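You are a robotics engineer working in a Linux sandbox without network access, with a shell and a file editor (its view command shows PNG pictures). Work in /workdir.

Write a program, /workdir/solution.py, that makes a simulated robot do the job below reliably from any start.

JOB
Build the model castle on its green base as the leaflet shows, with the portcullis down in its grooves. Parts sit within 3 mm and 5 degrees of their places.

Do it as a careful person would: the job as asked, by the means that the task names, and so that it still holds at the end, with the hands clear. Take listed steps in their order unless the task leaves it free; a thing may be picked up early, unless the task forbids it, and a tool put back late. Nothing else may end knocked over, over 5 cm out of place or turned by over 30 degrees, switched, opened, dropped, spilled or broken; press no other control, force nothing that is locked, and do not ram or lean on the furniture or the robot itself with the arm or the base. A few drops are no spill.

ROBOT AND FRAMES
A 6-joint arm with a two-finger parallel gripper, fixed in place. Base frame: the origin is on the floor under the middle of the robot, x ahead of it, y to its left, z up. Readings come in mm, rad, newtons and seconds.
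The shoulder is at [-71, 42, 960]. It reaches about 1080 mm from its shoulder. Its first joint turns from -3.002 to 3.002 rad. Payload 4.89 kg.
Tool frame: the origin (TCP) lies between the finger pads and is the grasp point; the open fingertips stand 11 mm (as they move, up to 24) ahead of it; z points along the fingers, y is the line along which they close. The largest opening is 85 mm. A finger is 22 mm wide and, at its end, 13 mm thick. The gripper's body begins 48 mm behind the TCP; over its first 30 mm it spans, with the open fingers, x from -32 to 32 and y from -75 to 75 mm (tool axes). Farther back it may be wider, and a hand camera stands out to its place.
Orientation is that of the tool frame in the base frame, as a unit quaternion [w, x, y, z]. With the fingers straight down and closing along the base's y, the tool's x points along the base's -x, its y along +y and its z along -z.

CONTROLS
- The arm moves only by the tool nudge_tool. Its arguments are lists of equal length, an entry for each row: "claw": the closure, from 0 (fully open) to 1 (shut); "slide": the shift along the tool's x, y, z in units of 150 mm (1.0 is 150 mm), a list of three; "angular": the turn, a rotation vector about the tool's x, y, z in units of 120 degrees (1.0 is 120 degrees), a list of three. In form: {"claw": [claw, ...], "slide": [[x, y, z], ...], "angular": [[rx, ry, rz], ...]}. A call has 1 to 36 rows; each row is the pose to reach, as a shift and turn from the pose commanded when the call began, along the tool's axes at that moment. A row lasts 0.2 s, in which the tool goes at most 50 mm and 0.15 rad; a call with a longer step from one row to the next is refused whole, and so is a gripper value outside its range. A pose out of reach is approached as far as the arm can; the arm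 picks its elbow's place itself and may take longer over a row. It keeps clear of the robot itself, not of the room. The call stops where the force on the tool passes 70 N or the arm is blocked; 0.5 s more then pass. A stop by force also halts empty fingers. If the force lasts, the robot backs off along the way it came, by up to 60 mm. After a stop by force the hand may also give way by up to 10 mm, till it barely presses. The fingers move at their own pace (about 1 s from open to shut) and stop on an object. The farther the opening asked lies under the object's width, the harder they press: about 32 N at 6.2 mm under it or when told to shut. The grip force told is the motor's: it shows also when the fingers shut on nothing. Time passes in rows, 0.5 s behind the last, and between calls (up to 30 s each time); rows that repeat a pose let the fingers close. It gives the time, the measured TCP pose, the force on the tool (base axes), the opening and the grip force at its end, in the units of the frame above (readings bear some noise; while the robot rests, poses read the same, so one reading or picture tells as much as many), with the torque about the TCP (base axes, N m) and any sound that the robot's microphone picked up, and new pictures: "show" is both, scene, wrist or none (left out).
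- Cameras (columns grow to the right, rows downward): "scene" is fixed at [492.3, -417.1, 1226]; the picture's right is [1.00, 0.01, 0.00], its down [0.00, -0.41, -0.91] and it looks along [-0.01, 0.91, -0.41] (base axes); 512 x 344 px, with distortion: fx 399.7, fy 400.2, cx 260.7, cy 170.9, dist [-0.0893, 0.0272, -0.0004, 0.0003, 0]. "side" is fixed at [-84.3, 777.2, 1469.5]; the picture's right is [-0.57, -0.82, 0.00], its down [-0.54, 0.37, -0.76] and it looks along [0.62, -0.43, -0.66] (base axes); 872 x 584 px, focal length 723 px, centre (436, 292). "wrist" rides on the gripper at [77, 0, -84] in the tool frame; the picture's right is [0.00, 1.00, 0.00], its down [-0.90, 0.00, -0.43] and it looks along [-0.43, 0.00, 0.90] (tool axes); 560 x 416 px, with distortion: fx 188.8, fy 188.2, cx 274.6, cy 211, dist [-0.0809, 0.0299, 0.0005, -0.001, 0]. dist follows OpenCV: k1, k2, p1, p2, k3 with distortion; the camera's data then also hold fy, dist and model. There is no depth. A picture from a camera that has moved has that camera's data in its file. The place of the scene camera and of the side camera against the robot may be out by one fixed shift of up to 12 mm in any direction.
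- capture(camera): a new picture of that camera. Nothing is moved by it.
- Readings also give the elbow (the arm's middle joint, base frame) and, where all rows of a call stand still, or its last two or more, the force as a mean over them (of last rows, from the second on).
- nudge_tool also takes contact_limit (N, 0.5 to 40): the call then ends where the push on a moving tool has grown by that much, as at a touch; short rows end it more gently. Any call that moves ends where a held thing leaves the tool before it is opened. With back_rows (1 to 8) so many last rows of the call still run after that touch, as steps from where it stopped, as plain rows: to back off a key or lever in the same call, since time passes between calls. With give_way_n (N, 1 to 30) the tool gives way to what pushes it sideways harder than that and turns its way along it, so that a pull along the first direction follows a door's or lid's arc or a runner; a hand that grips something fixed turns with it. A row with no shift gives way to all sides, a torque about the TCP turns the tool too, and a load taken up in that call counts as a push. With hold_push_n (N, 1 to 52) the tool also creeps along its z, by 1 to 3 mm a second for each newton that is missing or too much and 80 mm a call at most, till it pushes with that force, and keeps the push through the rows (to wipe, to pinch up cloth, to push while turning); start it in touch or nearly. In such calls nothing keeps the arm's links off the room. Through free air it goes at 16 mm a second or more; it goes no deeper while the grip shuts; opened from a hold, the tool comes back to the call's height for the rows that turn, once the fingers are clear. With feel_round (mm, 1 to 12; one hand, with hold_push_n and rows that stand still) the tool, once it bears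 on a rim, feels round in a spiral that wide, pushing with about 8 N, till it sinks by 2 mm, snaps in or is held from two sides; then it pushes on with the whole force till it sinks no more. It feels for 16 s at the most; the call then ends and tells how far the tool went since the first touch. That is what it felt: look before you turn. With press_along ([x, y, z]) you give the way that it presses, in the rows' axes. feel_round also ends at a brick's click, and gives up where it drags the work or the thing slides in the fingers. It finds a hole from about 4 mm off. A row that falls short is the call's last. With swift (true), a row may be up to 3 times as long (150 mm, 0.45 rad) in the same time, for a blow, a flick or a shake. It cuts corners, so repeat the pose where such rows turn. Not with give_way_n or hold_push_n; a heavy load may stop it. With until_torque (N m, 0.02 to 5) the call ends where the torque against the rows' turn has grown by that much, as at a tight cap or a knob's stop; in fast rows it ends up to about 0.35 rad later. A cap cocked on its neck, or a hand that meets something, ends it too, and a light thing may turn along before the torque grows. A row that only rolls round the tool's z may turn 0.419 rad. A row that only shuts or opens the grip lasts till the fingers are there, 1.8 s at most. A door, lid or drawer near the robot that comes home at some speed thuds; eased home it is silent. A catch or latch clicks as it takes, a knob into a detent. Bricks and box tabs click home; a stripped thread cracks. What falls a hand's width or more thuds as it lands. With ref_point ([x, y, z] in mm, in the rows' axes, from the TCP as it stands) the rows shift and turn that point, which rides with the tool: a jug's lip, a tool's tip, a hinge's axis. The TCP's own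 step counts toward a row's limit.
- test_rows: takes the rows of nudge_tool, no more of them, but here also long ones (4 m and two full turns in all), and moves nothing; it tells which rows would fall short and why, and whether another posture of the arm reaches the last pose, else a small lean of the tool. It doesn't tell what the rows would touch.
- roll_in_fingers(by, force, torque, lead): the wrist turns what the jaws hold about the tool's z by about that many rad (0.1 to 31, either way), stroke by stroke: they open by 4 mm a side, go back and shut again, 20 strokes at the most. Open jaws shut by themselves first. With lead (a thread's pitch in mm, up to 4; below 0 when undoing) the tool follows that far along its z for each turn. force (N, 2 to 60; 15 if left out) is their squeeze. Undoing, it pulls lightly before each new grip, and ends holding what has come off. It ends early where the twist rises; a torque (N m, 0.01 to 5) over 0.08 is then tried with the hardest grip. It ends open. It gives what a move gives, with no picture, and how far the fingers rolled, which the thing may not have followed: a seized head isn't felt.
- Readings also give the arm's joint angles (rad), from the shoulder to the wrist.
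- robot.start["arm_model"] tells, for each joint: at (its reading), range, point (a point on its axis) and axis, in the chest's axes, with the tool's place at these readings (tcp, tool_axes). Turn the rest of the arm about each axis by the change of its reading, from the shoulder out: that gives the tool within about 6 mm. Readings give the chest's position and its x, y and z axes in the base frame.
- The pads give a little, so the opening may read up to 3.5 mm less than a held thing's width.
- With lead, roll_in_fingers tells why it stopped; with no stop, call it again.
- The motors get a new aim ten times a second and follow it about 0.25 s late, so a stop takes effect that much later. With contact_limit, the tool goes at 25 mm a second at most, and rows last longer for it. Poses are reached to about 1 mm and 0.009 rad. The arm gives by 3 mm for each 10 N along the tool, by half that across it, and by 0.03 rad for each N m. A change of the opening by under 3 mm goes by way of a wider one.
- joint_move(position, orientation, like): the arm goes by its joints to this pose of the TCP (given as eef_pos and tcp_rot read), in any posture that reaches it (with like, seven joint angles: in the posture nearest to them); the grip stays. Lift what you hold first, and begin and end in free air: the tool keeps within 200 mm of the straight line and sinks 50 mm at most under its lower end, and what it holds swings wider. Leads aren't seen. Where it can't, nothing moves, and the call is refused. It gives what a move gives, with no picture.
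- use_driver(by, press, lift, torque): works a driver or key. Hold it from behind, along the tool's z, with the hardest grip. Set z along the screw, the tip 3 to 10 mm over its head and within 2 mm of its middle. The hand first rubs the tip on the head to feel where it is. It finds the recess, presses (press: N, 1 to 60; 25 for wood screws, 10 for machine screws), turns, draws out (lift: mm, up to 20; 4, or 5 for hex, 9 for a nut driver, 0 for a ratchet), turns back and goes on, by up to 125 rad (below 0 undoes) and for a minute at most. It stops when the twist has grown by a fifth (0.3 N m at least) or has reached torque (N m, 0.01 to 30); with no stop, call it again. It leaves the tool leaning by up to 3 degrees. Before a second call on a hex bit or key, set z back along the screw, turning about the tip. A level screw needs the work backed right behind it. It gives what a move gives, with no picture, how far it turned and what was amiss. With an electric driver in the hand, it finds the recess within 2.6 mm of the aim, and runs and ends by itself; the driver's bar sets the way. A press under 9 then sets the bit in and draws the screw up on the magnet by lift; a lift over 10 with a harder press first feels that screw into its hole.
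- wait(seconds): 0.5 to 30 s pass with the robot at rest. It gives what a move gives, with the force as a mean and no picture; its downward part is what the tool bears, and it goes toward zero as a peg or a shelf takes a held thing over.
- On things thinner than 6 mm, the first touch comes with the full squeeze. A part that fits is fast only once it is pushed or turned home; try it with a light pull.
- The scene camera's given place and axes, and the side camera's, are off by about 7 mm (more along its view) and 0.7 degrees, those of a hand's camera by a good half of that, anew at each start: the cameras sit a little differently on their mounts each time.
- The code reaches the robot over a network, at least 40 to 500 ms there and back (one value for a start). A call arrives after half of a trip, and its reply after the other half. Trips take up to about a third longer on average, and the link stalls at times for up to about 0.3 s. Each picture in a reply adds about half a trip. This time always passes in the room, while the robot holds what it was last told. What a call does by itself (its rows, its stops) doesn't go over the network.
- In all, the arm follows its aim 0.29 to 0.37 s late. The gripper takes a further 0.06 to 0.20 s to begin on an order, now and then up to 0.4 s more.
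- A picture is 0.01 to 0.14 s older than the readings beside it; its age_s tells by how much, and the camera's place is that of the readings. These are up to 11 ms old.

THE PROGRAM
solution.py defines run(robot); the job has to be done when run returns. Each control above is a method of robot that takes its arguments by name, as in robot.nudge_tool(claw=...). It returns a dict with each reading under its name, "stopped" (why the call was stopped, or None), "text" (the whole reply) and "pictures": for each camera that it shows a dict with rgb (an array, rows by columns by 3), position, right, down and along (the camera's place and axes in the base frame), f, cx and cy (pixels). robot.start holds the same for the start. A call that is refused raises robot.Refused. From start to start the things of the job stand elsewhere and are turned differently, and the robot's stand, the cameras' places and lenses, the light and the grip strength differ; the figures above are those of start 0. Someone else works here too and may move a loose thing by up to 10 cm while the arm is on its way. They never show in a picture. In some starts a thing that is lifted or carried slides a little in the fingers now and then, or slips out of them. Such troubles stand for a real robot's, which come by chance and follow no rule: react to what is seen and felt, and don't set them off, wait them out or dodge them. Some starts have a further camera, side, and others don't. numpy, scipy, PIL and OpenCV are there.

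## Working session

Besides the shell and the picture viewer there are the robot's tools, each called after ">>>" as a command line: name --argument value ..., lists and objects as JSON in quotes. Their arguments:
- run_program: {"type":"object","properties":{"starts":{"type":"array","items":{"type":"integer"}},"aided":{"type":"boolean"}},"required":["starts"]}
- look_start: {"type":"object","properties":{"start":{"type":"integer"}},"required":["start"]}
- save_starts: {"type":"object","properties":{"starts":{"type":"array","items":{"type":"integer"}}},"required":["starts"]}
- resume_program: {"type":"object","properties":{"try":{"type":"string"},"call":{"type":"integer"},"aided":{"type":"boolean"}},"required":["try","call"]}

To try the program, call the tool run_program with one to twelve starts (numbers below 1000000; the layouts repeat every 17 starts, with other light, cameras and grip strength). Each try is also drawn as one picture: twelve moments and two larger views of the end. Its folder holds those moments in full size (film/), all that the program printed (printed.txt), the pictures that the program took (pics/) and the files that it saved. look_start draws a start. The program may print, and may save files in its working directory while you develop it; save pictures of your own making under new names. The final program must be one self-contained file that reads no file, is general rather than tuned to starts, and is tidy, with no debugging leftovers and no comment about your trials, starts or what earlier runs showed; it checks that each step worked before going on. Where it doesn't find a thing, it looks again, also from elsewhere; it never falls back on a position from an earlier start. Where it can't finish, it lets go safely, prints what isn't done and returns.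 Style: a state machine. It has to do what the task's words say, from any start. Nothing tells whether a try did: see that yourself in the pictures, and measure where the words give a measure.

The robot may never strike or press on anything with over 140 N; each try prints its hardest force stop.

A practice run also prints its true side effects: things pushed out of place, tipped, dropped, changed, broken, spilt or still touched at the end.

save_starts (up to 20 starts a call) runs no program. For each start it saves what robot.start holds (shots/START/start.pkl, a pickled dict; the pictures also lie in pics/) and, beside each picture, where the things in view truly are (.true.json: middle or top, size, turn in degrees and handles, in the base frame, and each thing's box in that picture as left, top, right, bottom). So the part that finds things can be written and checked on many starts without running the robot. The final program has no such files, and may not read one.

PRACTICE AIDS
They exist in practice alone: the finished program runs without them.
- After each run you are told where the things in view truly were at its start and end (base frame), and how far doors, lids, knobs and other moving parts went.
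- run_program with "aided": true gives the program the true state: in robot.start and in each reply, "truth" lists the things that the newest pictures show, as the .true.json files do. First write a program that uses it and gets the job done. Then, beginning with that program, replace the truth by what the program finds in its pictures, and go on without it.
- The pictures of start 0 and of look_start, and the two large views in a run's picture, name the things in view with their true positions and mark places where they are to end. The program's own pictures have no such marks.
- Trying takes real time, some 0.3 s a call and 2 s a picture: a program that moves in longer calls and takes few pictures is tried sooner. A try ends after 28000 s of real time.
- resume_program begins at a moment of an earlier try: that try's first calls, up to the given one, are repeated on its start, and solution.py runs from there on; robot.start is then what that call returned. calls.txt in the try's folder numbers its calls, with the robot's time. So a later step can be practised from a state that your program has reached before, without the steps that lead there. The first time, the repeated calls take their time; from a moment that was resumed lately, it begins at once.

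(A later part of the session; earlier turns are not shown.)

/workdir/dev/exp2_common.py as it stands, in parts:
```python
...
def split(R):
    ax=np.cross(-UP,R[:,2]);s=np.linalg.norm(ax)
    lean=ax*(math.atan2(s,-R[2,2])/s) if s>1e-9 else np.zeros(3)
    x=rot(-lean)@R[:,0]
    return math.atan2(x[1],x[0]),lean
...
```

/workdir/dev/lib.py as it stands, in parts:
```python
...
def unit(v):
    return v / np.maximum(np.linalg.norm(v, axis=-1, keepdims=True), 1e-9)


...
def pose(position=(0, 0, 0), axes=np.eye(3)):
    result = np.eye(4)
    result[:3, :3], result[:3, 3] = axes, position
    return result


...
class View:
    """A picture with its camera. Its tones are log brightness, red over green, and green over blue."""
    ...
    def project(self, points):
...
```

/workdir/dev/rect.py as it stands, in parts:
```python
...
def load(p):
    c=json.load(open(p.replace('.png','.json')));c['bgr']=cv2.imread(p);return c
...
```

>>> run_program --starts '[323,324,325,326,327,328,329,330,331,332,333,334]' --aided false

```text
start 323: the program ran to its end; ended at 1713 s after 674 calls; force stops 0; side effects: none; picture: runs/035_start323/film.png
truly, at the start (base frame, mm): castle base middle [484.0, 357.0, 752.0], turned -45.0 degrees; tall tower drum middle [426.0, 617.0, 768.0], turned 33.0 degrees; tall tower drum middle [485.0, 646.0, 768.0], turned 38.0 degrees; tall tower drum middle [748.0, 377.0, 768.0], turned -28.0 degrees; tall tower drum middle [864.0, 380.0, 768.0], turned -141.0 degrees; short tower drum middle [393.0, 702.0, 757.0], turned 90.0 degrees; red cone roof middle [427.0, 527.0, 761.0], turned 54.0 degrees; round battlement middle [258.0, 478.0, 749.0], turned 45.0 degrees; short castle wall middle [361.0, 564.0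, 761.0], turned -163.0 degrees; gate pier middle [510.0, 573.0, 767.0], turned 31.0 degrees; short tower drum middle [740.0, 274.0, 757.0], turned -39.0 degrees; red cone roof middle [681.0, 330.0, 761.0], turned -146.0 degrees; round battlement middle [565.0, 198.0, 749.0], turned -162.0 degrees; short castle wall middle [693.0, 190.0, 761.0], turned 54.0 degrees; gate pier middle [662.0, 240.0, 767.0], turned -34.0 degrees; long castle wall middle [600.0, 588.0, 761.0], turned 138.0 degrees
truly, at the end (base frame, mm): castle base middle [484.0, 357.0, 752.0], turned -45.0 degrees; tall tower drum middle [466.0, 460.0, 786.0], turned 20.0 degrees; tall tower drum middle [382.0, 375.0, 786.0], turned 23.0 degrees; tall tower drum middle [587.0, 340.0, 786.0], turned -27.0 degrees; tall tower drum middle [502.0, 255.0, 786.0], turned -169.0 degrees; short tower drum middle [466.0, 460.0, 825.0], turned 63.0 degrees; red cone roof middle [466.0, 460.0, 857.0], turned -2.0 degrees; round battlement middle [381.0, 374.0, 817.0], turned 0.0 degrees; short castle wall middle [424.0, 417.0, 779.0], turned -135.0 degrees; gate pier middle [413.0, 343.0, 785.0], turned 135.0 degrees; short tower drum middle [587.0, 340.0, 825.0], turned -39.0 degrees; red cone roof middle [587.0, 340.0, 857.0], turned -89.0 degrees; round battlement middle [502.0, 255.0, 817.0], turned 180.0 degrees; short castle wall middle [544.0, 297.0, 779.0], turned 45.0 degrees; gate pier middle [470.0, 286.0, 785.0], turned -45.0 degrees; long castle wall middle [527.0, 400.0, 779.0], turned -45.0 degrees
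228 s: the tall drum has slid in the fingers.
528 s: the short wall has slipped out of the fingers.
748 s: the short wall has slid in the fingers.
758 s: the short wall has slid in the fingers.
1052 s: the lintel has slid in the fingers.
1067 s: the lintel has slid in the fingers.
1363 s: the short drum has slid in the fingers.
1373 s: the short drum has slid in the fingers.
The castle is built.

start 324: the program ran to its end; ended at 1223 s after 614 calls; force stops 0; side effects: none; picture: runs/035_start324/film.png
truly, at the start (base frame, mm): castle base middle [478.0, 425.0, 752.0], turned -45.0 degrees; tall tower drum middle [364.0, 682.0, 768.0], turned -68.0 degrees; tall tower drum middle [429.0, 605.0, 768.0], turned 176.0 degrees; tall tower drum middle [605.0, 321.0, 768.0], turned 144.0 degrees; tall tower drum middle [553.0, 266.0, 768.0], turned 173.0 degrees; short tower drum middle [466.0, 682.0, 757.0], turned 21.0 degrees; red cone roof middle [299.0, 495.0, 761.0], turned 107.0 degrees; round battlement middle [265.0, 586.0, 749.0], turned -99.0 degrees; short castle wall middle [334.0, 826.0, 761.0], turned 130.0 degrees; gate pier middle [509.0, 799.0, 767.0], turned -115.0 degrees; short tower drum middle [758.0, 385.0, 757.0], turned 38.0 degrees; red cone roof middle [714.0, 513.0, 761.0], turned -44.0 degrees; round battlement middle [599.0, 185.0, 749.0], turned -54.0 degrees; short castle wall middle [677.0, 257.0, 761.0], turned 36.0 degrees; gate pier middle [693.0, 418.0, 767.0], turned 43.0 degrees; long castle wall middle [587.0, 678.0, 761.0], turned -53.0 degrees
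truly, at the end (base frame, mm): castle base middle [478.0, 425.0, 752.0], turned -45.0 degrees; tall tower drum middle [375.0, 443.0, 786.0], turned -99.0 degrees; tall tower drum middle [460.0, 527.0, 786.0], turned 178.0 degrees; tall tower drum middle [581.0, 407.0, 786.0], turned 161.0 degrees; tall tower drum middle [495.0, 322.0, 786.0], turned -173.0 degrees; short tower drum middle [460.0, 528.0, 825.0], turned 23.0 degrees; red cone roof middle [460.0, 528.0, 857.0], turned 135.0 degrees; round battlement middle [375.0, 442.0, 817.0], turned -135.0 degrees; short castle wall middle [538.0, 364.0, 779.0], turned 45.0 degrees; gate pier middle [464.0, 354.0, 785.0], turned -45.0 degrees; short tower drum middle [581.0, 407.0, 825.0], turned 53.0 degrees; red cone roof middle [581.0, 407.0, 857.0], turned -45.0 degrees; round battlement middle [495.0, 323.0, 817.0], turned 44.0 degrees; short castle wall middle [418.0, 485.0, 779.0], turned 45.0 degrees; gate pier middle [407.0, 411.0, 785.0], turned 135.0 degrees; long castle wall middle [521.0, 467.0, 779.0], turned -45.0 degrees
The castle is built.

start 325: the program ran to its end; ended at 1654 s after 683 calls; force stops 0; side effects: none; picture: runs/035_start325/film.png
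truly, at the start (base frame, mm): castle base middle [514.0, 302.0, 752.0], turned -44.0 degrees; tall tower drum middle [451.0, 638.0, 768.0], turned 44.0 degrees; tall tower drum middle [591.0, 582.0, 768.0], turned -123.0 degrees; tall tower drum middle [799.0, 382.0, 768.0], turned -91.0 degrees; tall tower drum middle [847.0, 288.0, 768.0], turned 31.0 degrees; short tower drum middle [357.0, 380.0, 757.0], turned -142.0 degrees; red cone roof middle [505.0, 593.0, 761.0], turned 141.0 degrees; round battlement middle [278.0, 453.0, 749.0], turned -167.0 degrees; short castle wall middle [339.0, 522.0, 761.0], turned -129.0 degrees; gate pier middle [543.0, 694.0, 767.0], turned -170.0 degrees; short tower drum middle [639.0, 421.0, 757.0], turned 70.0 degrees; red cone roof middle [792.0, 225.0, 761.0], turned -121.0 degrees; round battlement middle [629.0, 168.0, 749.0], turned 84.0 degrees; short castle wall middle [654.0, 93.0, 761.0], turned 56.0 degrees; gate pier middle [961.0, 400.0, 767.0], turned 50.0 degrees; long castle wall middle [731.0, 476.0, 761.0], turned 129.0 degrees
truly, at the end (base frame, mm): castle base middle [514.0, 302.0, 752.0], turned -44.0 degrees; tall tower drum middle [411.0, 318.0, 786.0], turned 28.0 degrees; tall tower drum middle [494.0, 405.0, 786.0], turned -137.0 degrees; tall tower drum middle [617.0, 287.0, 786.0], turned -59.0 degrees; tall tower drum middle [533.0, 200.0, 786.0], turned 14.0 degrees; short tower drum middle [494.0, 405.0, 825.0], turned -113.0 degrees; red cone roof middle [494.0, 405.0, 857.0], turned 124.0 degrees; round battlement middle [410.0, 318.0, 817.0], turned 91.0 degrees; short castle wall middle [452.0, 362.0, 779.0], turned -134.0 degrees; gate pier middle [443.0, 287.0, 785.0], turned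 136.0 degrees; short tower drum middle [617.0, 287.0, 825.0], turned 67.0 degrees; red cone roof middle [617.0, 287.0, 857.0], turned -119.0 degrees; round battlement middle [534.0, 200.0, 817.0], turned 1.0 degrees; short castle wall middle [574.0, 244.0, 779.0], turned 46.0 degrees; gate pier middle [501.0, 232.0, 785.0], turned -44.0 degrees; long castle wall middle [555.0, 346.0, 779.0], turned 136.0 degrees
127 s: the keep has slipped out of the fingers.
406 s: the tall drum has slid in the fingers.
The castle is built.

start 326: the program ran to its end; ended at 1962 s after 688 calls; force stops 0; side effects: none; picture: runs/035_start326/film.png
truly, at the start (base frame, mm): castle base middle [440.0, 452.0, 752.0], turned -48.0 degrees; tall tower drum middle [359.0, 828.0, 768.0], turned -52.0 degrees; tall tower drum middle [434.0, 693.0, 768.0], turned 119.0 degrees; tall tower drum middle [668.0, 514.0, 768.0], turned -63.0 degrees; tall tower drum middle [742.0, 485.0, 768.0], turned -47.0 degrees; short tower drum middle [371.0, 629.0, 757.0], turned 160.0 degrees; red cone roof middle [448.0, 804.0, 761.0], turned 131.0 degrees; round battlement middle [198.0, 595.0, 749.0], turned -16.0 degrees; short castle wall middle [263.0, 685.0, 761.0], turned -141.0 degrees; gate pier middle [282.0, 532.0, 767.0], turned 111.0 degrees; short tower drum middle [774.0, 430.0, 757.0], turned -51.0 degrees; red cone roof middle [574.0, 548.0, 761.0], turned 50.0 degrees; round battlement middle [636.0, 365.0, 749.0], turned -114.0 degrees; short castle wall middle [600.0, 260.0, 761.0], turned -94.0 degrees; gate pier middle [559.0, 334.0, 767.0], turned 135.0 degrees; long castle wall middle [511.0, 640.0, 761.0], turned -166.0 degrees
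truly, at the end (base frame, mm): castle base middle [440.0, 452.0, 752.0], turned -48.0 degrees; tall tower drum middle [339.0, 476.0, 786.0], turned -67.0 degrees; tall tower drum middle [429.0, 555.0, 786.0], turned 104.0 degrees; tall tower drum middle [542.0, 428.0, 786.0], turned -65.0 degrees; tall tower drum middle [452.0, 348.0, 786.0], turned -3.0 degrees; short tower drum middle [429.0, 555.0, 825.0], turned 131.0 degrees; red cone roof middle [542.0, 428.0, 857.0], turned 102.0 degrees; round battlement middle [339.0, 475.0, 817.0], turned -3.0 degrees; short castle wall middle [496.0, 388.0, 779.0], turned -139.0 degrees; gate pier middle [369.0, 442.0, 785.0], turned 132.0 degrees; short tower drum middle [542.0, 429.0, 825.0], turned -73.0 degrees; red cone roof middle [429.0, 555.0, 857.0], turned 52.0 degrees; round battlement middle [452.0, 349.0, 817.0], turned 177.0 degrees; short castle wall middle [384.0, 516.0, 779.0], turned -138.0 degrees; gate pier middle [422.0, 382.0, 785.0], turned -48.0 degrees; long castle wall middle [485.0, 492.0, 779.0], turned -48.0 degrees
418 s: the long wall has slid in the fingers.
431 s: the long wall has slid in the fingers.
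715 s: the gate pier has slid in the fingers.
726 s: the gate pier has slid in the fingers.
875 s: the gate pier has slid in the fingers.
1119 s: the lintel has slid in the fingers.
1130 s: the lintel has slid in the fingers.
1628 s: the keep roof has slid in the fingers.
1641 s: the keep roof has slid in the fingers.
1736 s: the keep roof has slid in the fingers.
1750 s: the keep roof has slid in the fingers.
The castle is built.

start 327: the program ran to its end; ended at 1656 s after 618 calls; force stops 0; side effects: none; picture: runs/035_start327/film.png
truly, at the start (base frame, mm): castle base middle [536.0, 361.0, 752.0], turned -46.0 degrees; tall tower drum middle [416.0, 696.0, 768.0], turned -53.0 degrees; tall tower drum middle [571.0, 517.0, 768.0], turned -133.0 degrees; tall tower drum middle [776.0, 447.0, 768.0], turned 118.0 degrees; tall tower drum middle [838.0, 348.0, 768.0], turned 144.0 degrees; short tower drum middle [306.0, 569.0, 757.0], turned -44.0 degrees; red cone roof middle [471.0, 577.0, 761.0], turned 169.0 degrees; round battlement middle [340.0, 474.0, 749.0], turned -127.0 degrees; short castle wall middle [505.0, 656.0, 761.0], turned 129.0 degrees; gate pier middle [401.0, 762.0, 767.0], turned 74.0 degrees; short tower drum middle [785.0, 317.0, 757.0], turned -45.0 degrees; red cone roof middle [730.0, 391.0, 761.0], turned -35.0 degrees; round battlement middle [615.0, 169.0, 749.0], turned 128.0 degrees; short castle wall middle [741.0, 204.0, 761.0], turned -139.0 degrees; gate pier middle [712.0, 298.0, 767.0], turned -9.0 degrees; long castle wall middle [615.0, 629.0, 761.0], turned 139.0 degrees
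truly, at the end (base frame, mm): castle base middle [536.0, 361.0, 752.0], turned -46.0 degrees; tall tower drum middle [434.0, 380.0, 786.0], turned -160.0 degrees; tall tower drum middle [520.0, 464.0, 786.0], turned -116.0 degrees; tall tower drum middle [639.0, 341.0, 786.0], turned 104.0 degrees; tall tower drum middle [552.0, 258.0, 786.0], turned 131.0 degrees; short tower drum middle [520.0, 464.0, 825.0], turned -20.0 degrees; red cone roof middle [521.0, 464.0, 857.0], turned 150.0 degrees; round battlement middle [434.0, 381.0, 817.0], turned 134.0 degrees; short castle wall middle [477.0, 422.0, 779.0], turned 44.0 degrees; gate pier middle [521.0, 290.0, 785.0], turned -46.0 degrees; short tower drum middle [638.0, 341.0, 825.0], turned -45.0 degrees; red cone roof middle [638.0, 341.0, 857.0], turned -16.0 degrees; round battlement middle [552.0, 258.0, 817.0], turned 89.0 degrees; short castle wall middle [595.0, 299.0, 779.0], turned -135.0 degrees; gate pier middle [465.0, 348.0, 785.0], turned 134.0 degrees; long castle wall middle [580.0, 403.0, 779.0], turned 134.0 degrees
208 s: the tall drum has slipped out of the fingers.
930 s: the lintel has slid in the fingers.
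945 s: the lintel has slid in the fingers.
1217 s: the short drum has slipped out of the fingers.
The castle is built.

start 328: the program ran to its end; ended at 1186 s after 530 calls; force stops 0; side effects: none; picture: runs/035_start328/film.png
truly, at the start (base frame, mm): castle base middle [414.0, 428.0, 752.0], turned -45.0 degrees; tall tower drum middle [332.0, 623.0, 768.0], turned -169.0 degrees; tall tower drum middle [451.0, 595.0, 768.0], turned -146.0 degrees; tall tower drum middle [677.0, 461.0, 768.0], turned 155.0 degrees; tall tower drum middle [727.0, 375.0, 768.0], turned -40.0 degrees; short tower drum middle [336.0, 832.0, 757.0], turned -31.0 degrees; red cone roof middle [163.0, 568.0, 761.0], turned -39.0 degrees; round battlement middle [224.0, 501.0, 749.0], turned 81.0 degrees; short castle wall middle [234.0, 613.0, 761.0], turned -15.0 degrees; gate pier middle [329.0, 719.0, 767.0], turned -165.0 degrees; short tower drum middle [794.0, 443.0, 757.0], turned -101.0 degrees; red cone roof middle [460.0, 244.0, 761.0], turned 61.0 degrees; round battlement middle [528.0, 198.0, 749.0], turned -15.0 degrees; short castle wall middle [650.0, 365.0, 761.0], turned 111.0 degrees; gate pier middle [574.0, 286.0, 767.0], turned 21.0 degrees; long castle wall middle [537.0, 657.0, 761.0], turned 122.0 degrees
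truly, at the end (base frame, mm): castle base middle [414.0, 428.0, 752.0], turned -45.0 degrees; tall tower drum middle [311.0, 446.0, 786.0], turned 176.0 degrees; tall tower drum middle [396.0, 531.0, 786.0], turned -146.0 degrees; tall tower drum middle [517.0, 410.0, 786.0], turned 156.0 degrees; tall tower drum middle [432.0, 326.0, 786.0], turned -26.0 degrees; short tower drum middle [397.0, 531.0, 825.0], turned -1.0 degrees; red cone roof middle [517.0, 410.0, 857.0], turned -162.0 degrees; round battlement middle [311.0, 446.0, 817.0], turned 135.0 degrees; short castle wall middle [353.0, 488.0, 779.0], turned 45.0 degrees; gate pier middle [399.0, 357.0, 785.0], turned -45.0 degrees; short tower drum middle [516.0, 410.0, 825.0], turned -131.0 degrees; red cone roof middle [397.0, 531.0, 857.0], turned 120.0 degrees; round battlement middle [432.0, 326.0, 817.0], turned -45.0 degrees; short castle wall middle [474.0, 367.0, 779.0], turned 45.0 degrees; gate pier middle [343.0, 414.0, 785.0], turned 135.0 degrees; long castle wall middle [456.0, 471.0, 779.0], turned -45.0 degrees
The castle is built.

start 329: the program ran to its end; ended at 1297 s after 586 calls; force stops 0; side effects: none; picture: runs/035_start329/film.png
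truly, at the start (base frame, mm): castle base middle [430.0, 388.0, 752.0], turned -39.0 degrees; tall tower drum middle [444.0, 696.0, 768.0], turned -91.0 degrees; tall tower drum middle [345.0, 691.0, 768.0], turned -137.0 degrees; tall tower drum middle [829.0, 394.0, 768.0], turned -49.0 degrees; tall tower drum middle [752.0, 431.0, 768.0], turned 142.0 degrees; short tower drum middle [408.0, 781.0, 757.0], turned -145.0 degrees; red cone roof middle [394.0, 632.0, 761.0], turned -43.0 degrees; round battlement middle [259.0, 470.0, 749.0], turned 174.0 degrees; short castle wall middle [278.0, 585.0, 761.0], turned -136.0 degrees; gate pier middle [632.0, 552.0, 767.0], turned 125.0 degrees; short tower drum middle [627.0, 296.0, 757.0], turned 130.0 degrees; red cone roof middle [704.0, 333.0, 761.0], turned -176.0 degrees; round battlement middle [568.0, 159.0, 749.0], turned 169.0 degrees; short castle wall middle [605.0, 246.0, 761.0], turned 142.0 degrees; gate pier middle [525.0, 233.0, 767.0], turned 34.0 degrees; long castle wall middle [525.0, 615.0, 761.0], turned -37.0 degrees
truly, at the end (base frame, mm): castle base middle [430.0, 388.0, 752.0], turned -39.0 degrees; tall tower drum middle [326.0, 396.0, 786.0], turned -135.0 degrees; tall tower drum middle [402.0, 489.0, 786.0], turned -137.0 degrees; tall tower drum middle [458.0, 288.0, 786.0], turned -34.0 degrees; tall tower drum middle [534.0, 381.0, 786.0], turned 128.0 degrees; short tower drum middle [403.0, 489.0, 825.0], turned -174.0 degrees; red cone roof middle [403.0, 488.0, 857.0], turned -56.0 degrees; round battlement middle [326.0, 396.0, 817.0], turned -39.0 degrees; short castle wall middle [364.0, 442.0, 779.0], turned -130.0 degrees; gate pier middle [423.0, 317.0, 785.0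], turned -40.0 degrees; short tower drum middle [534.0, 380.0, 825.0], turned 129.0 degrees; red cone roof middle [534.0, 380.0, 857.0], turned -175.0 degrees; round battlement middle [458.0, 288.0, 817.0], turned 140.0 degrees; short castle wall middle [495.0, 334.0, 779.0], turned -129.0 degrees; gate pier middle [361.0, 367.0, 785.0], turned 141.0 degrees; long castle wall middle [468.0, 434.0, 779.0], turned -39.0 degrees
782 s: the battlement has slid in the fingers.
795 s: the battlement has slid in the fingers.
The castle is built.

start 330: the program ran to its end; ended at 1314 s after 582 calls; force stops 0; side effects: none; picture: runs/035_start330/film.png
truly, at the start (base frame, mm): castle base middle [590.0, 392.0, 752.0], turned -45.0 degrees; tall tower drum middle [640.0, 674.0, 768.0], turned 35.0 degrees; tall tower drum middle [462.0, 621.0, 768.0], turned -171.0 degrees; tall tower drum middle [870.0, 461.0, 768.0], turned -171.0 degrees; tall tower drum middle [929.0, 389.0, 768.0], turned -5.0 degrees; short tower drum middle [507.0, 760.0, 757.0], turned 102.0 degrees; red cone roof middle [575.0, 617.0, 761.0], turned -173.0 degrees; round battlement middle [416.0, 461.0, 749.0], turned -36.0 degrees; short castle wall middle [413.0, 582.0, 761.0], turned 146.0 degrees; gate pier middle [499.0, 556.0, 767.0], turned -178.0 degrees; short tower drum middle [874.0, 341.0, 757.0], turned -39.0 degrees; red cone roof middle [810.0, 364.0, 761.0], turned -45.0 degrees; round battlement middle [747.0, 183.0, 749.0], turned -25.0 degrees; short castle wall middle [823.0, 244.0, 761.0], turned -7.0 degrees; gate pier middle [760.0, 338.0, 767.0], turned -25.0 degrees; long castle wall middle [771.0, 546.0, 761.0], turned 153.0 degrees
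truly, at the end (base frame, mm): castle base middle [590.0, 392.0, 752.0], turned -45.0 degrees; tall tower drum middle [488.0, 410.0, 786.0], turned 20.0 degrees; tall tower drum middle [572.0, 495.0, 786.0], turned -171.0 degrees; tall tower drum middle [693.0, 374.0, 786.0], turned 174.0 degrees; tall tower drum middle [608.0, 289.0, 786.0], turned -8.0 degrees; short tower drum middle [572.0, 494.0, 825.0], turned 88.0 degrees; red cone roof middle [572.0, 494.0, 857.0], turned 169.0 degrees; round battlement middle [488.0, 410.0, 817.0], turned -90.0 degrees; short castle wall middle [530.0, 453.0, 779.0], turned -135.0 degrees; gate pier middle [519.0, 378.0, 785.0], turned 135.0 degrees; short tower drum middle [693.0, 374.0, 825.0], turned -39.0 degrees; red cone roof middle [693.0, 374.0, 857.0], turned -44.0 degrees; round battlement middle [607.0, 289.0, 817.0], turned -90.0 degrees; short castle wall middle [650.0, 332.0, 779.0], turned 45.0 degrees; gate pier middle [576.0, 322.0, 785.0], turned -45.0 degrees; long castle wall middle [633.0, 434.0, 779.0], turned -45.0 degrees
963 s: the cone roof is gone from its place.
The castle is built.

start 331: the program ran to its end; ended at 1544 s after 628 calls; force stops 0; side effects: none; picture: runs/035_start331/film.png
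truly, at the start (base frame, mm): castle base middle [554.0, 425.0, 752.0], turned -50.0 degrees; tall tower drum middle [494.0, 691.0, 768.0], turned 132.0 degrees; tall tower drum middle [532.0, 743.0, 768.0], turned -161.0 degrees; tall tower drum middle [802.0, 498.0, 768.0], turned 129.0 degrees; tall tower drum middle [890.0, 437.0, 768.0], turned 58.0 degrees; short tower drum middle [429.0, 847.0, 757.0], turned 128.0 degrees; red cone roof middle [590.0, 706.0, 761.0], turned -144.0 degrees; round battlement middle [370.0, 592.0, 749.0], turned 34.0 degrees; short castle wall middle [399.0, 652.0, 761.0], turned -39.0 degrees; gate pier middle [364.0, 514.0, 767.0], turned 43.0 degrees; short tower drum middle [831.0, 325.0, 757.0], turned -127.0 degrees; red cone roof middle [743.0, 362.0, 761.0], turned -138.0 degrees; round battlement middle [718.0, 229.0, 749.0], turned -16.0 degrees; short castle wall middle [786.0, 287.0, 761.0], turned 125.0 degrees; gate pier middle [767.0, 553.0, 767.0], turned -172.0 degrees; long castle wall middle [689.0, 634.0, 761.0], turned -49.0 degrees
truly, at the end (base frame, mm): castle base middle [554.0, 425.0, 752.0], turned -50.0 degrees; tall tower drum middle [546.0, 529.0, 786.0], turned 118.0 degrees; tall tower drum middle [454.0, 452.0, 786.0], turned -175.0 degrees; tall tower drum middle [655.0, 398.0, 786.0], turned 172.0 degrees; tall tower drum middle [563.0, 321.0, 786.0], turned 58.0 degrees; short tower drum middle [655.0, 398.0, 825.0], turned 98.0 degrees; red cone roof middle [546.0, 530.0, 857.0], turned -156.0 degrees; round battlement middle [453.0, 452.0, 817.0], turned -49.0 degrees; short castle wall middle [499.0, 490.0, 779.0], turned -140.0 degrees; gate pier middle [482.0, 417.0, 785.0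], turned 130.0 degrees; short tower drum middle [546.0, 529.0, 825.0], turned -97.0 degrees; red cone roof middle [655.0, 398.0, 857.0], turned -139.0 degrees; round battlement middle [563.0, 321.0, 817.0], turned -51.0 degrees; short castle wall middle [609.0, 360.0, 779.0], turned -140.0 degrees; gate pier middle [533.0, 355.0, 785.0], turned -50.0 degrees; long castle wall middle [600.0, 464.0, 779.0], turned -50.0 degrees
110 s: the keep is gone from its place.
431 s: the long wall has slid in the fingers.
519 s: the long wall has slid in the fingers.
532 s: the long wall has slid in the fingers.
1018 s: the battlement has slipped out of the fingers.
The castle is built.

start 332: the program ran to its end; ended at 1495 s after 641 calls; force stops 0; side effects: none; picture: runs/035_start332/film.png
truly, at the start (base frame, mm): castle base middle [432.0, 396.0, 752.0], turned -42.0 degrees; tall tower drum middle [324.0, 749.0, 768.0], turned 136.0 degrees; tall tower drum middle [493.0, 687.0, 768.0], turned -12.0 degrees; tall tower drum middle [728.0, 416.0, 768.0], turned -45.0 degrees; tall tower drum middle [783.0, 358.0, 768.0], turned 106.0 degrees; short tower drum middle [361.0, 677.0, 757.0], turned 146.0 degrees; red cone roof middle [465.0, 601.0, 761.0], turned 120.0 degrees; round battlement middle [235.0, 467.0, 749.0], turned 13.0 degrees; short castle wall middle [302.0, 609.0, 761.0], turned 51.0 degrees; gate pier middle [345.0, 563.0, 767.0], turned -37.0 degrees; short tower drum middle [608.0, 270.0, 757.0], turned 95.0 degrees; red cone roof middle [689.0, 341.0, 761.0], turned 20.0 degrees; round battlement middle [575.0, 149.0, 749.0], turned 39.0 degrees; short castle wall middle [524.0, 226.0, 761.0], turned -29.0 degrees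; gate pier middle [465.0, 203.0, 767.0], turned -54.0 degrees; long castle wall middle [617.0, 574.0, 761.0], turned -41.0 degrees
truly, at the end (base frame, mm): castle base middle [432.0, 396.0, 752.0], turned -42.0 degrees; tall tower drum middle [328.0, 408.0, 786.0], turned 149.0 degrees; tall tower drum middle [409.0, 497.0, 786.0], turned 19.0 degrees; tall tower drum middle [535.0, 383.0, 786.0], turned -61.0 degrees; tall tower drum middle [454.0, 294.0, 786.0], turned 120.0 degrees; short tower drum middle [409.0, 497.0, 825.0], turned 160.0 degrees; red cone roof middle [409.0, 496.0, 857.0], turned 137.0 degrees; round battlement middle [328.0, 408.0, 817.0], turned -88.0 degrees; short castle wall middle [494.0, 338.0, 779.0], turned -132.0 degrees; gate pier middle [361.0, 378.0, 785.0], turned 138.0 degrees; short tower drum middle [534.0, 383.0, 825.0], turned 111.0 degrees; red cone roof middle [534.0, 382.0, 857.0], turned 34.0 degrees; round battlement middle [454.0, 294.0, 817.0], turned 2.0 degrees; short castle wall middle [369.0, 453.0, 779.0], turned 48.0 degrees; gate pier middle [420.0, 324.0, 785.0], turned -42.0 degrees; long castle wall middle [472.0, 440.0, 779.0], turned -42.0 degrees
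159 s: the tall drum is gone from its place.
542 s: the short wall has slipped out of the fingers.
779 s: the gate pier has slid in the fingers.
The castle is built.

start 333: the program ran to its end; ended at 1266 s after 597 calls; force stops 0; side effects: none; picture: runs/035_start333/film.png
truly, at the start (base frame, mm): castle base middle [555.0, 357.0, 752.0], turned -45.0 degrees; tall tower drum middle [643.0, 503.0, 768.0], turned 106.0 degrees; tall tower drum middle [547.0, 593.0, 768.0], turned -67.0 degrees; tall tower drum middle [837.0, 352.0, 768.0], turned -125.0 degrees; tall tower drum middle [799.0, 442.0, 768.0], turned 67.0 degrees; short tower drum middle [477.0, 656.0, 757.0], turned -169.0 degrees; red cone roof middle [411.0, 599.0, 761.0], turned -154.0 degrees; round battlement middle [339.0, 466.0, 749.0], turned 121.0 degrees; short castle wall middle [447.0, 735.0, 761.0], turned 176.0 degrees; gate pier middle [389.0, 420.0, 767.0], turned -48.0 degrees; short tower drum middle [856.0, 263.0, 757.0], turned 16.0 degrees; red cone roof middle [724.0, 303.0, 761.0], turned -132.0 degrees; round battlement middle [632.0, 132.0, 749.0], turned 11.0 degrees; short castle wall middle [697.0, 188.0, 761.0], turned -171.0 degrees; gate pier middle [781.0, 230.0, 767.0], turned -57.0 degrees; long castle wall middle [708.0, 530.0, 761.0], turned 122.0 degrees
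truly, at the end (base frame, mm): castle base middle [555.0, 357.0, 752.0], turned -45.0 degrees; tall tower drum middle [538.0, 460.0, 786.0], turned 107.0 degrees; tall tower drum middle [452.0, 375.0, 786.0], turned -82.0 degrees; tall tower drum middle [572.0, 255.0, 786.0], turned -140.0 degrees; tall tower drum middle [657.0, 339.0, 786.0], turned 67.0 degrees; short tower drum middle [537.0, 460.0, 825.0], turned 177.0 degrees; red cone roof middle [537.0, 460.0, 857.0], turned 119.0 degrees; round battlement middle [452.0, 375.0, 817.0], turned 0.0 degrees; short castle wall middle [615.0, 297.0, 779.0], turned -135.0 degrees; gate pier middle [540.0, 287.0, 785.0], turned -45.0 degrees; short tower drum middle [657.0, 340.0, 825.0], turned 17.0 degrees; red cone roof middle [657.0, 340.0, 857.0], turned -44.0 degrees; round battlement middle [572.0, 255.0, 817.0], turned 0.0 degrees; short castle wall middle [494.0, 417.0, 779.0], turned -135.0 degrees; gate pier middle [484.0, 343.0, 785.0], turned 135.0 degrees; long castle wall middle [598.0, 400.0, 779.0], turned 135.0 degrees
The castle is built.

start 334: the program ran to its end; ended at 1338 s after 543 calls; force stops 0; side effects: none; picture: runs/035_start334/film.png
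truly, at the start (base frame, mm): castle base middle [484.0, 286.0, 752.0], turned -45.0 degrees; tall tower drum middle [372.0, 633.0, 768.0], turned -155.0 degrees; tall tower drum middle [500.0, 599.0, 768.0], turned 4.0 degrees; tall tower drum middle [888.0, 290.0, 768.0], turned -58.0 degrees; tall tower drum middle [796.0, 257.0, 768.0], turned -64.0 degrees; short tower drum middle [315.0, 354.0, 757.0], turned -125.0 degrees; red cone roof middle [553.0, 547.0, 761.0], turned -89.0 degrees; round battlement middle [250.0, 402.0, 749.0], turned 52.0 degrees; short castle wall middle [308.0, 506.0, 761.0], turned 60.0 degrees; gate pier middle [618.0, 432.0, 767.0], turned 32.0 degrees; short tower drum middle [766.0, 174.0, 757.0], turned -25.0 degrees; red cone roof middle [704.0, 242.0, 761.0], turned -24.0 degrees; round battlement middle [604.0, 45.0, 749.0], turned -36.0 degrees; short castle wall middle [673.0, 137.0, 761.0], turned 0.0 degrees; gate pier middle [574.0, 385.0, 767.0], turned 101.0 degrees; long castle wall middle [731.0, 405.0, 761.0], turned 130.0 degrees
truly, at the end (base frame, mm): castle base middle [484.0, 287.0, 752.0], turned -45.0 degrees; tall tower drum middle [381.0, 304.0, 786.0], turned 175.0 degrees; tall tower drum middle [467.0, 390.0, 786.0], turned -11.0 degrees; tall tower drum middle [502.0, 184.0, 786.0], turned -39.0 degrees; tall tower drum middle [587.0, 269.0, 786.0], turned -64.0 degrees; short tower drum middle [466.0, 390.0, 825.0], turned -94.0 degrees; red cone roof middle [466.0, 390.0, 857.0], turned -104.0 degrees; round battlement middle [381.0, 304.0, 817.0], turned 135.0 degrees; short castle wall middle [424.0, 346.0, 779.0], turned 45.0 degrees; gate pier middle [413.0, 273.0, 785.0], turned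 135.0 degrees; short tower drum middle [587.0, 269.0, 825.0], turned -9.0 degrees; red cone roof middle [587.0, 269.0, 857.0], turned -27.0 degrees; round battlement middle [502.0, 184.0, 817.0], turned -91.0 degrees; short castle wall middle [544.0, 226.0, 779.0], turned 45.0 degrees; gate pier middle [470.0, 216.0, 785.0], turned -45.0 degrees; long castle wall middle [527.0, 329.0, 779.0], turned 135.0 degrees
The castle is built.
```

```bash
cd /workdir/dev; cmp ../solution.py solution_034.py && echo same; cat endv.py; python3 endv.py 035; ls -la /workdir/v/end*.png
```

```text
same
"""contact sheet of the end of final-build runs: endv.py RUN"""
import sys,glob,json,numpy as np,cv2
from PIL import Image
from lib import *
run=sys.argv[1]; rows=[]
for d in sorted(glob.glob(f'/workdir/runs/{run}_start*')):
    fs=sorted(glob.glob(d+'/pics/*_wrist.png'),key=lambda f:int(f.split('/')[-1].split('_')[0]))[-5:]
    V=[]
    for f in fs:
        p=json.load(open(f[:-4]+'.json')); p['rgb']=np.array(Image.open(f).convert('RGB')); v=View(p); v.rgb=p['rgb']; V.append(v)
    v=V[2]; n=v.pose[:3,2].copy(); n[2]=0; n=unit(n); mid=v.eye+n*(77+70); mid[2]=790
    ims=[]
    for k,size in ((2,230),(4,230)):
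        v=V[k]; c=v.project(mid-n*20)
        im=cv2.resize(cv2.getRectSubPix(v.rgb[...,::-1].copy(),(size,size),tuple(map(float,c))),(400,400),interpolation=cv2.INTER_CUBIC)
        im=(255*(im/255.)**.7).astype(np.uint8)
        ims.append(cv2.putText(im,d.split('start')[-1],(5,22),0,.7,(0,255,255),2))
    rows.append(np.hstack(ims))
for k in range(0,len(rows),6):
    r=rows[k:k+6]
    while len(r)%2: r.append(r[0]*0)
    cv2.imwrite(f'/workdir/v/end{k//6}.png',np.vstack([np.hstack(r[i:i+2]) for i in range(0,len(r),2)]))
-rw-r--r-- 1 agent agent 2626571 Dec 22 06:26 /workdir/v/end0.png
-rw-r--r-- 1 agent agent 2542265 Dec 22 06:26 /workdir/v/end1.png
```

View /workdir/v/end0.png

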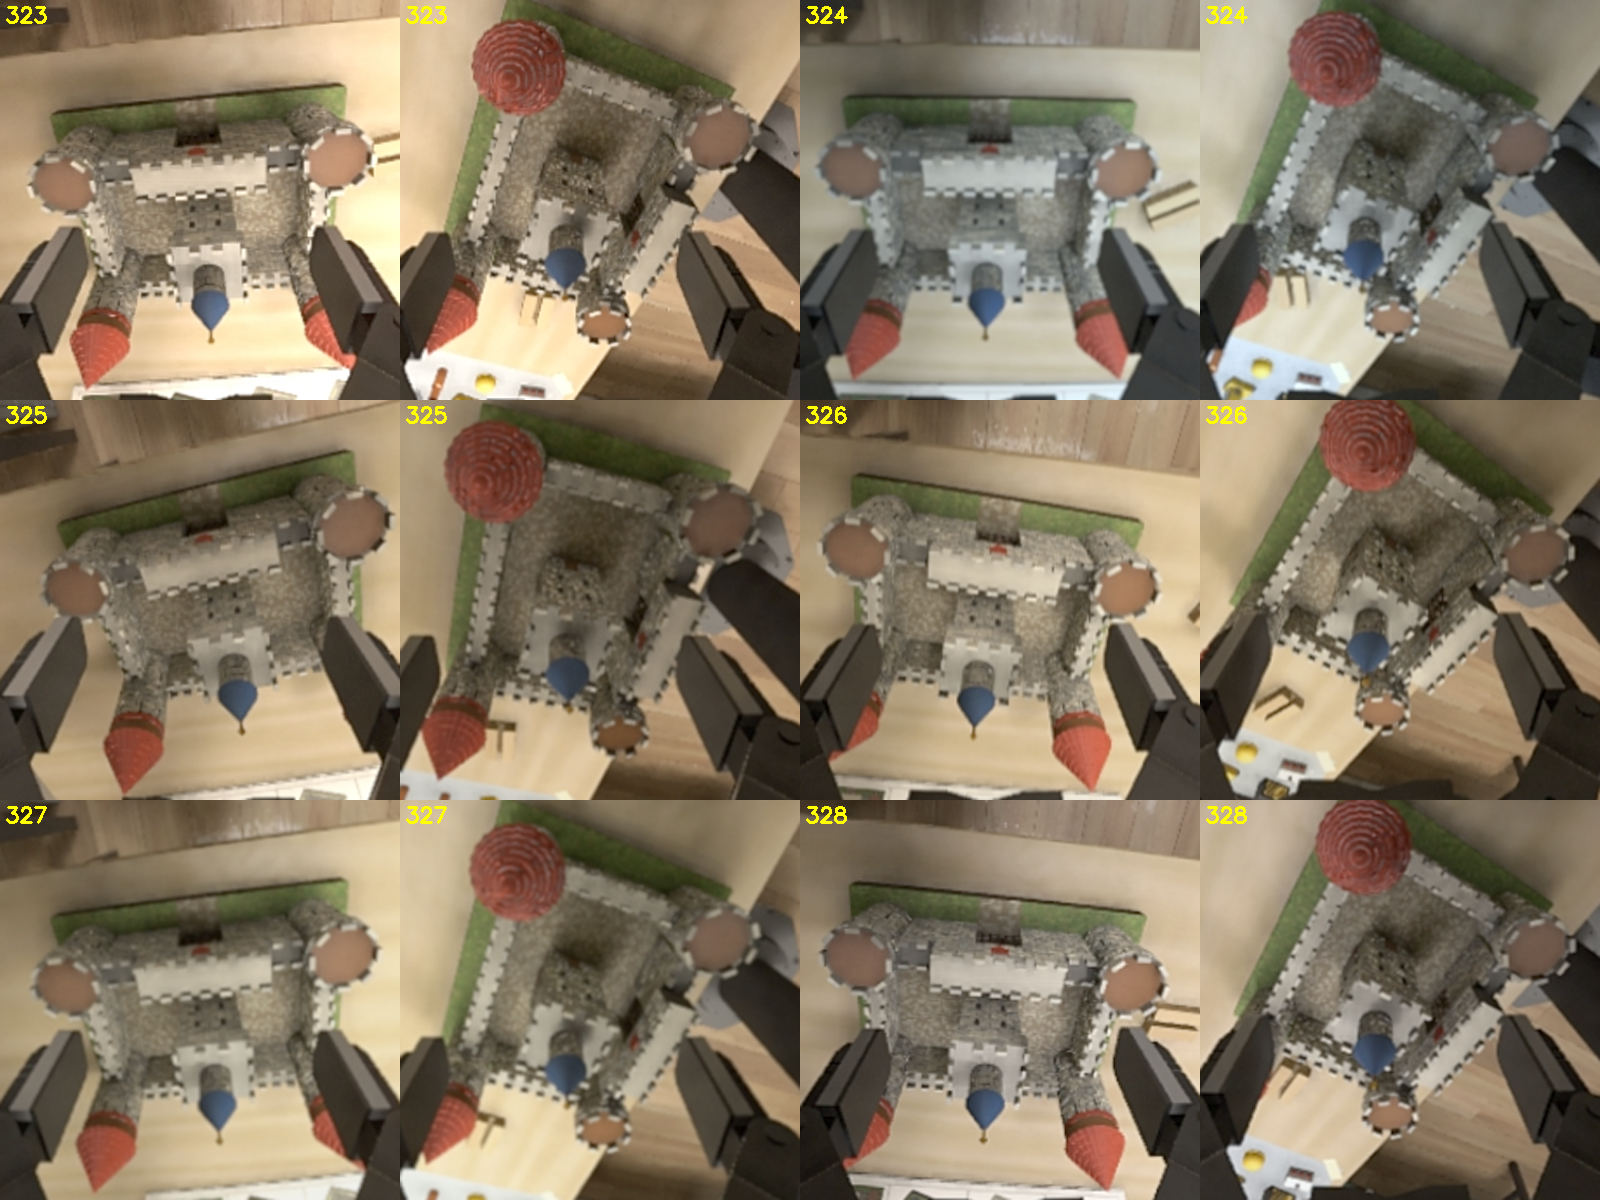

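View /workdir/v/end1.png

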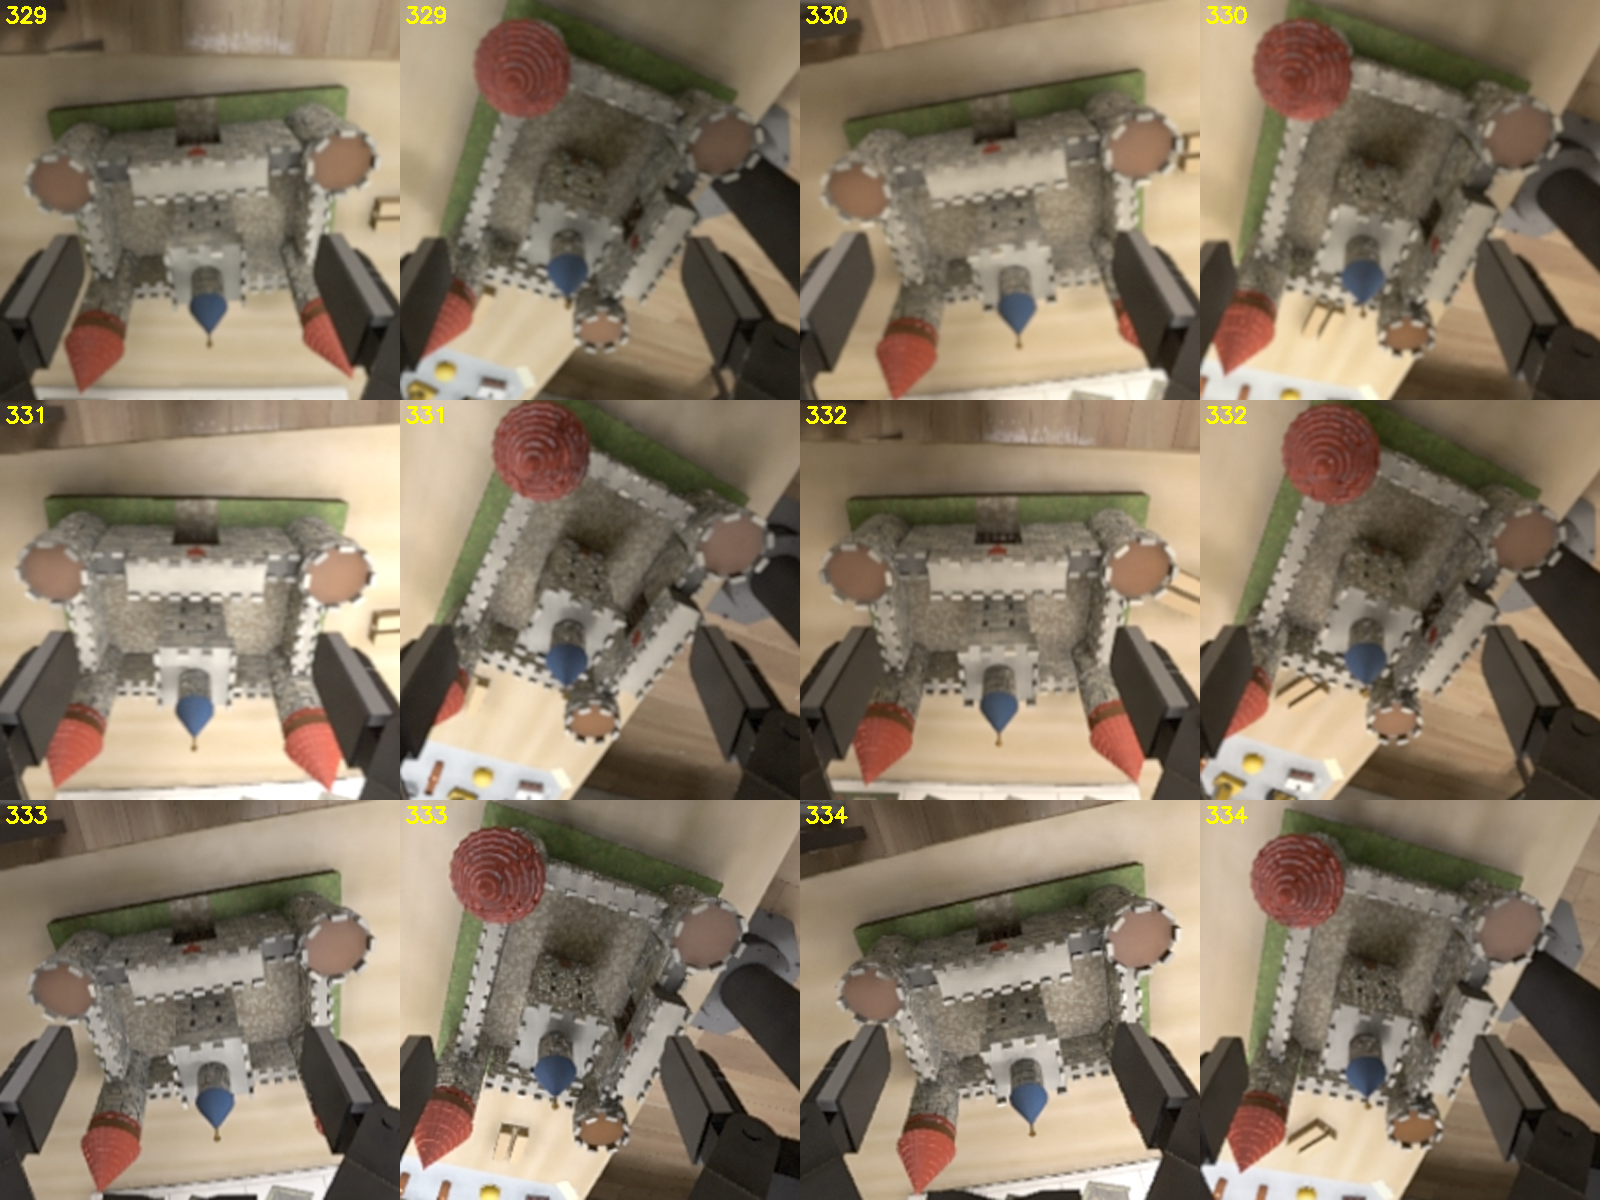

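```bash
cd /workdir/dev; for d in /workdir/runs/035_start*; do echo "== ${d##*start}"; cat $d/printed.txt | cut -c1-160; done; cat > gate35.py <<'E'
import glob,json,numpy as np,cv2
from PIL import Image
from lib import *
T=[]
for d in sorted(glob.glob('/workdir/runs/035_start*')):
    fs=sorted(glob.glob(d+'/pics/*_wrist.png'),key=lambda f:int(f.split('/')[-1].split('_')[0]))[-5:]
    V=[]
    for f in fs:
        p=json.load(open(f[:-4]+'.json')); p['rgb']=np.array(Image.open(f).convert('RGB')); v=View(p); v.rgb=p['rgb']; V.append(v)
    v=V[2]; n=v.pose[:3,2].copy(); n[2]=0; n=unit(n); mid=v.eye+n*(77+70); mid[2]=790
    ims=[]
    for k,off in ((2,(0,-37)),(4,(22,8))):
        v=V[k]; c=v.project(mid-n*20)+np.array(off)
        im=cv2.resize(cv2.getRectSubPix(v.rgb[...,::-1].copy(),(60,60),tuple(map(float,c))),(260,260),interpolation=cv2.INTER_CUBIC)
        im=(255*(im/255.)**.55).astype(np.uint8)
        ims.append(cv2.putText(im,d.split('start')[-1],(5,22),0,.7,(0,255,255),2))
    T.append(np.hstack(ims))
cv2.imwrite('/workdir/v/gate35.png',np.vstack([np.hstack(T[i:i+3]) for i in range(0,12,3)]))
E
python3 gate35.py
```

```text
== 323
228 s: the tall drum has slid in the fingers.
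528 s: the short wall has slipped out of the fingers.
748 s: the short wall has slid in the fingers.
758 s: the short wall has slid in the fingers.
1052 s: the lintel has slid in the fingers.
1067 s: the lintel has slid in the fingers.
1363 s: the short drum has slid in the fingers.
1373 s: the short drum has slid in the fingers.
The castle is built.
== 324
The castle is built.
== 325
127 s: the keep has slipped out of the fingers.
406 s: the tall drum has slid in the fingers.
The castle is built.
== 326
418 s: the long wall has slid in the fingers.
431 s: the long wall has slid in the fingers.
715 s: the gate pier has slid in the fingers.
726 s: the gate pier has slid in the fingers.
875 s: the gate pier has slid in the fingers.
1119 s: the lintel has slid in the fingers.
1130 s: the lintel has slid in the fingers.
1628 s: the keep roof has slid in the fingers.
1641 s: the keep roof has slid in the fingers.
1736 s: the keep roof has slid in the fingers.
1750 s: the keep roof has slid in the fingers.
The castle is built.
== 327
208 s: the tall drum has slipped out of the fingers.
930 s: the lintel has slid in the fingers.
945 s: the lintel has slid in the fingers.
1217 s: the short drum has slipped out of the fingers.
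The castle is built.
== 328
The castle is built.
== 329
782 s: the battlement has slid in the fingers.
795 s: the battlement has slid in the fingers.
The castle is built.
== 330
963 s: the cone roof is gone from its place.
The castle is built.
== 331
110 s: the keep is gone from its place.
431 s: the long wall has slid in the fingers.
519 s: the long wall has slid in the fingers.
532 s: the long wall has slid in the fingers.
1018 s: the battlement has slipped out of the fingers.
The castle is built.
== 332
159 s: the tall drum is gone from its place.
542 s: the short wall has slipped out of the fingers.
779 s: the gate pier has slid in the fingers.
The castle is built.
== 333
The castle is built.
== 334
The castle is built.
```

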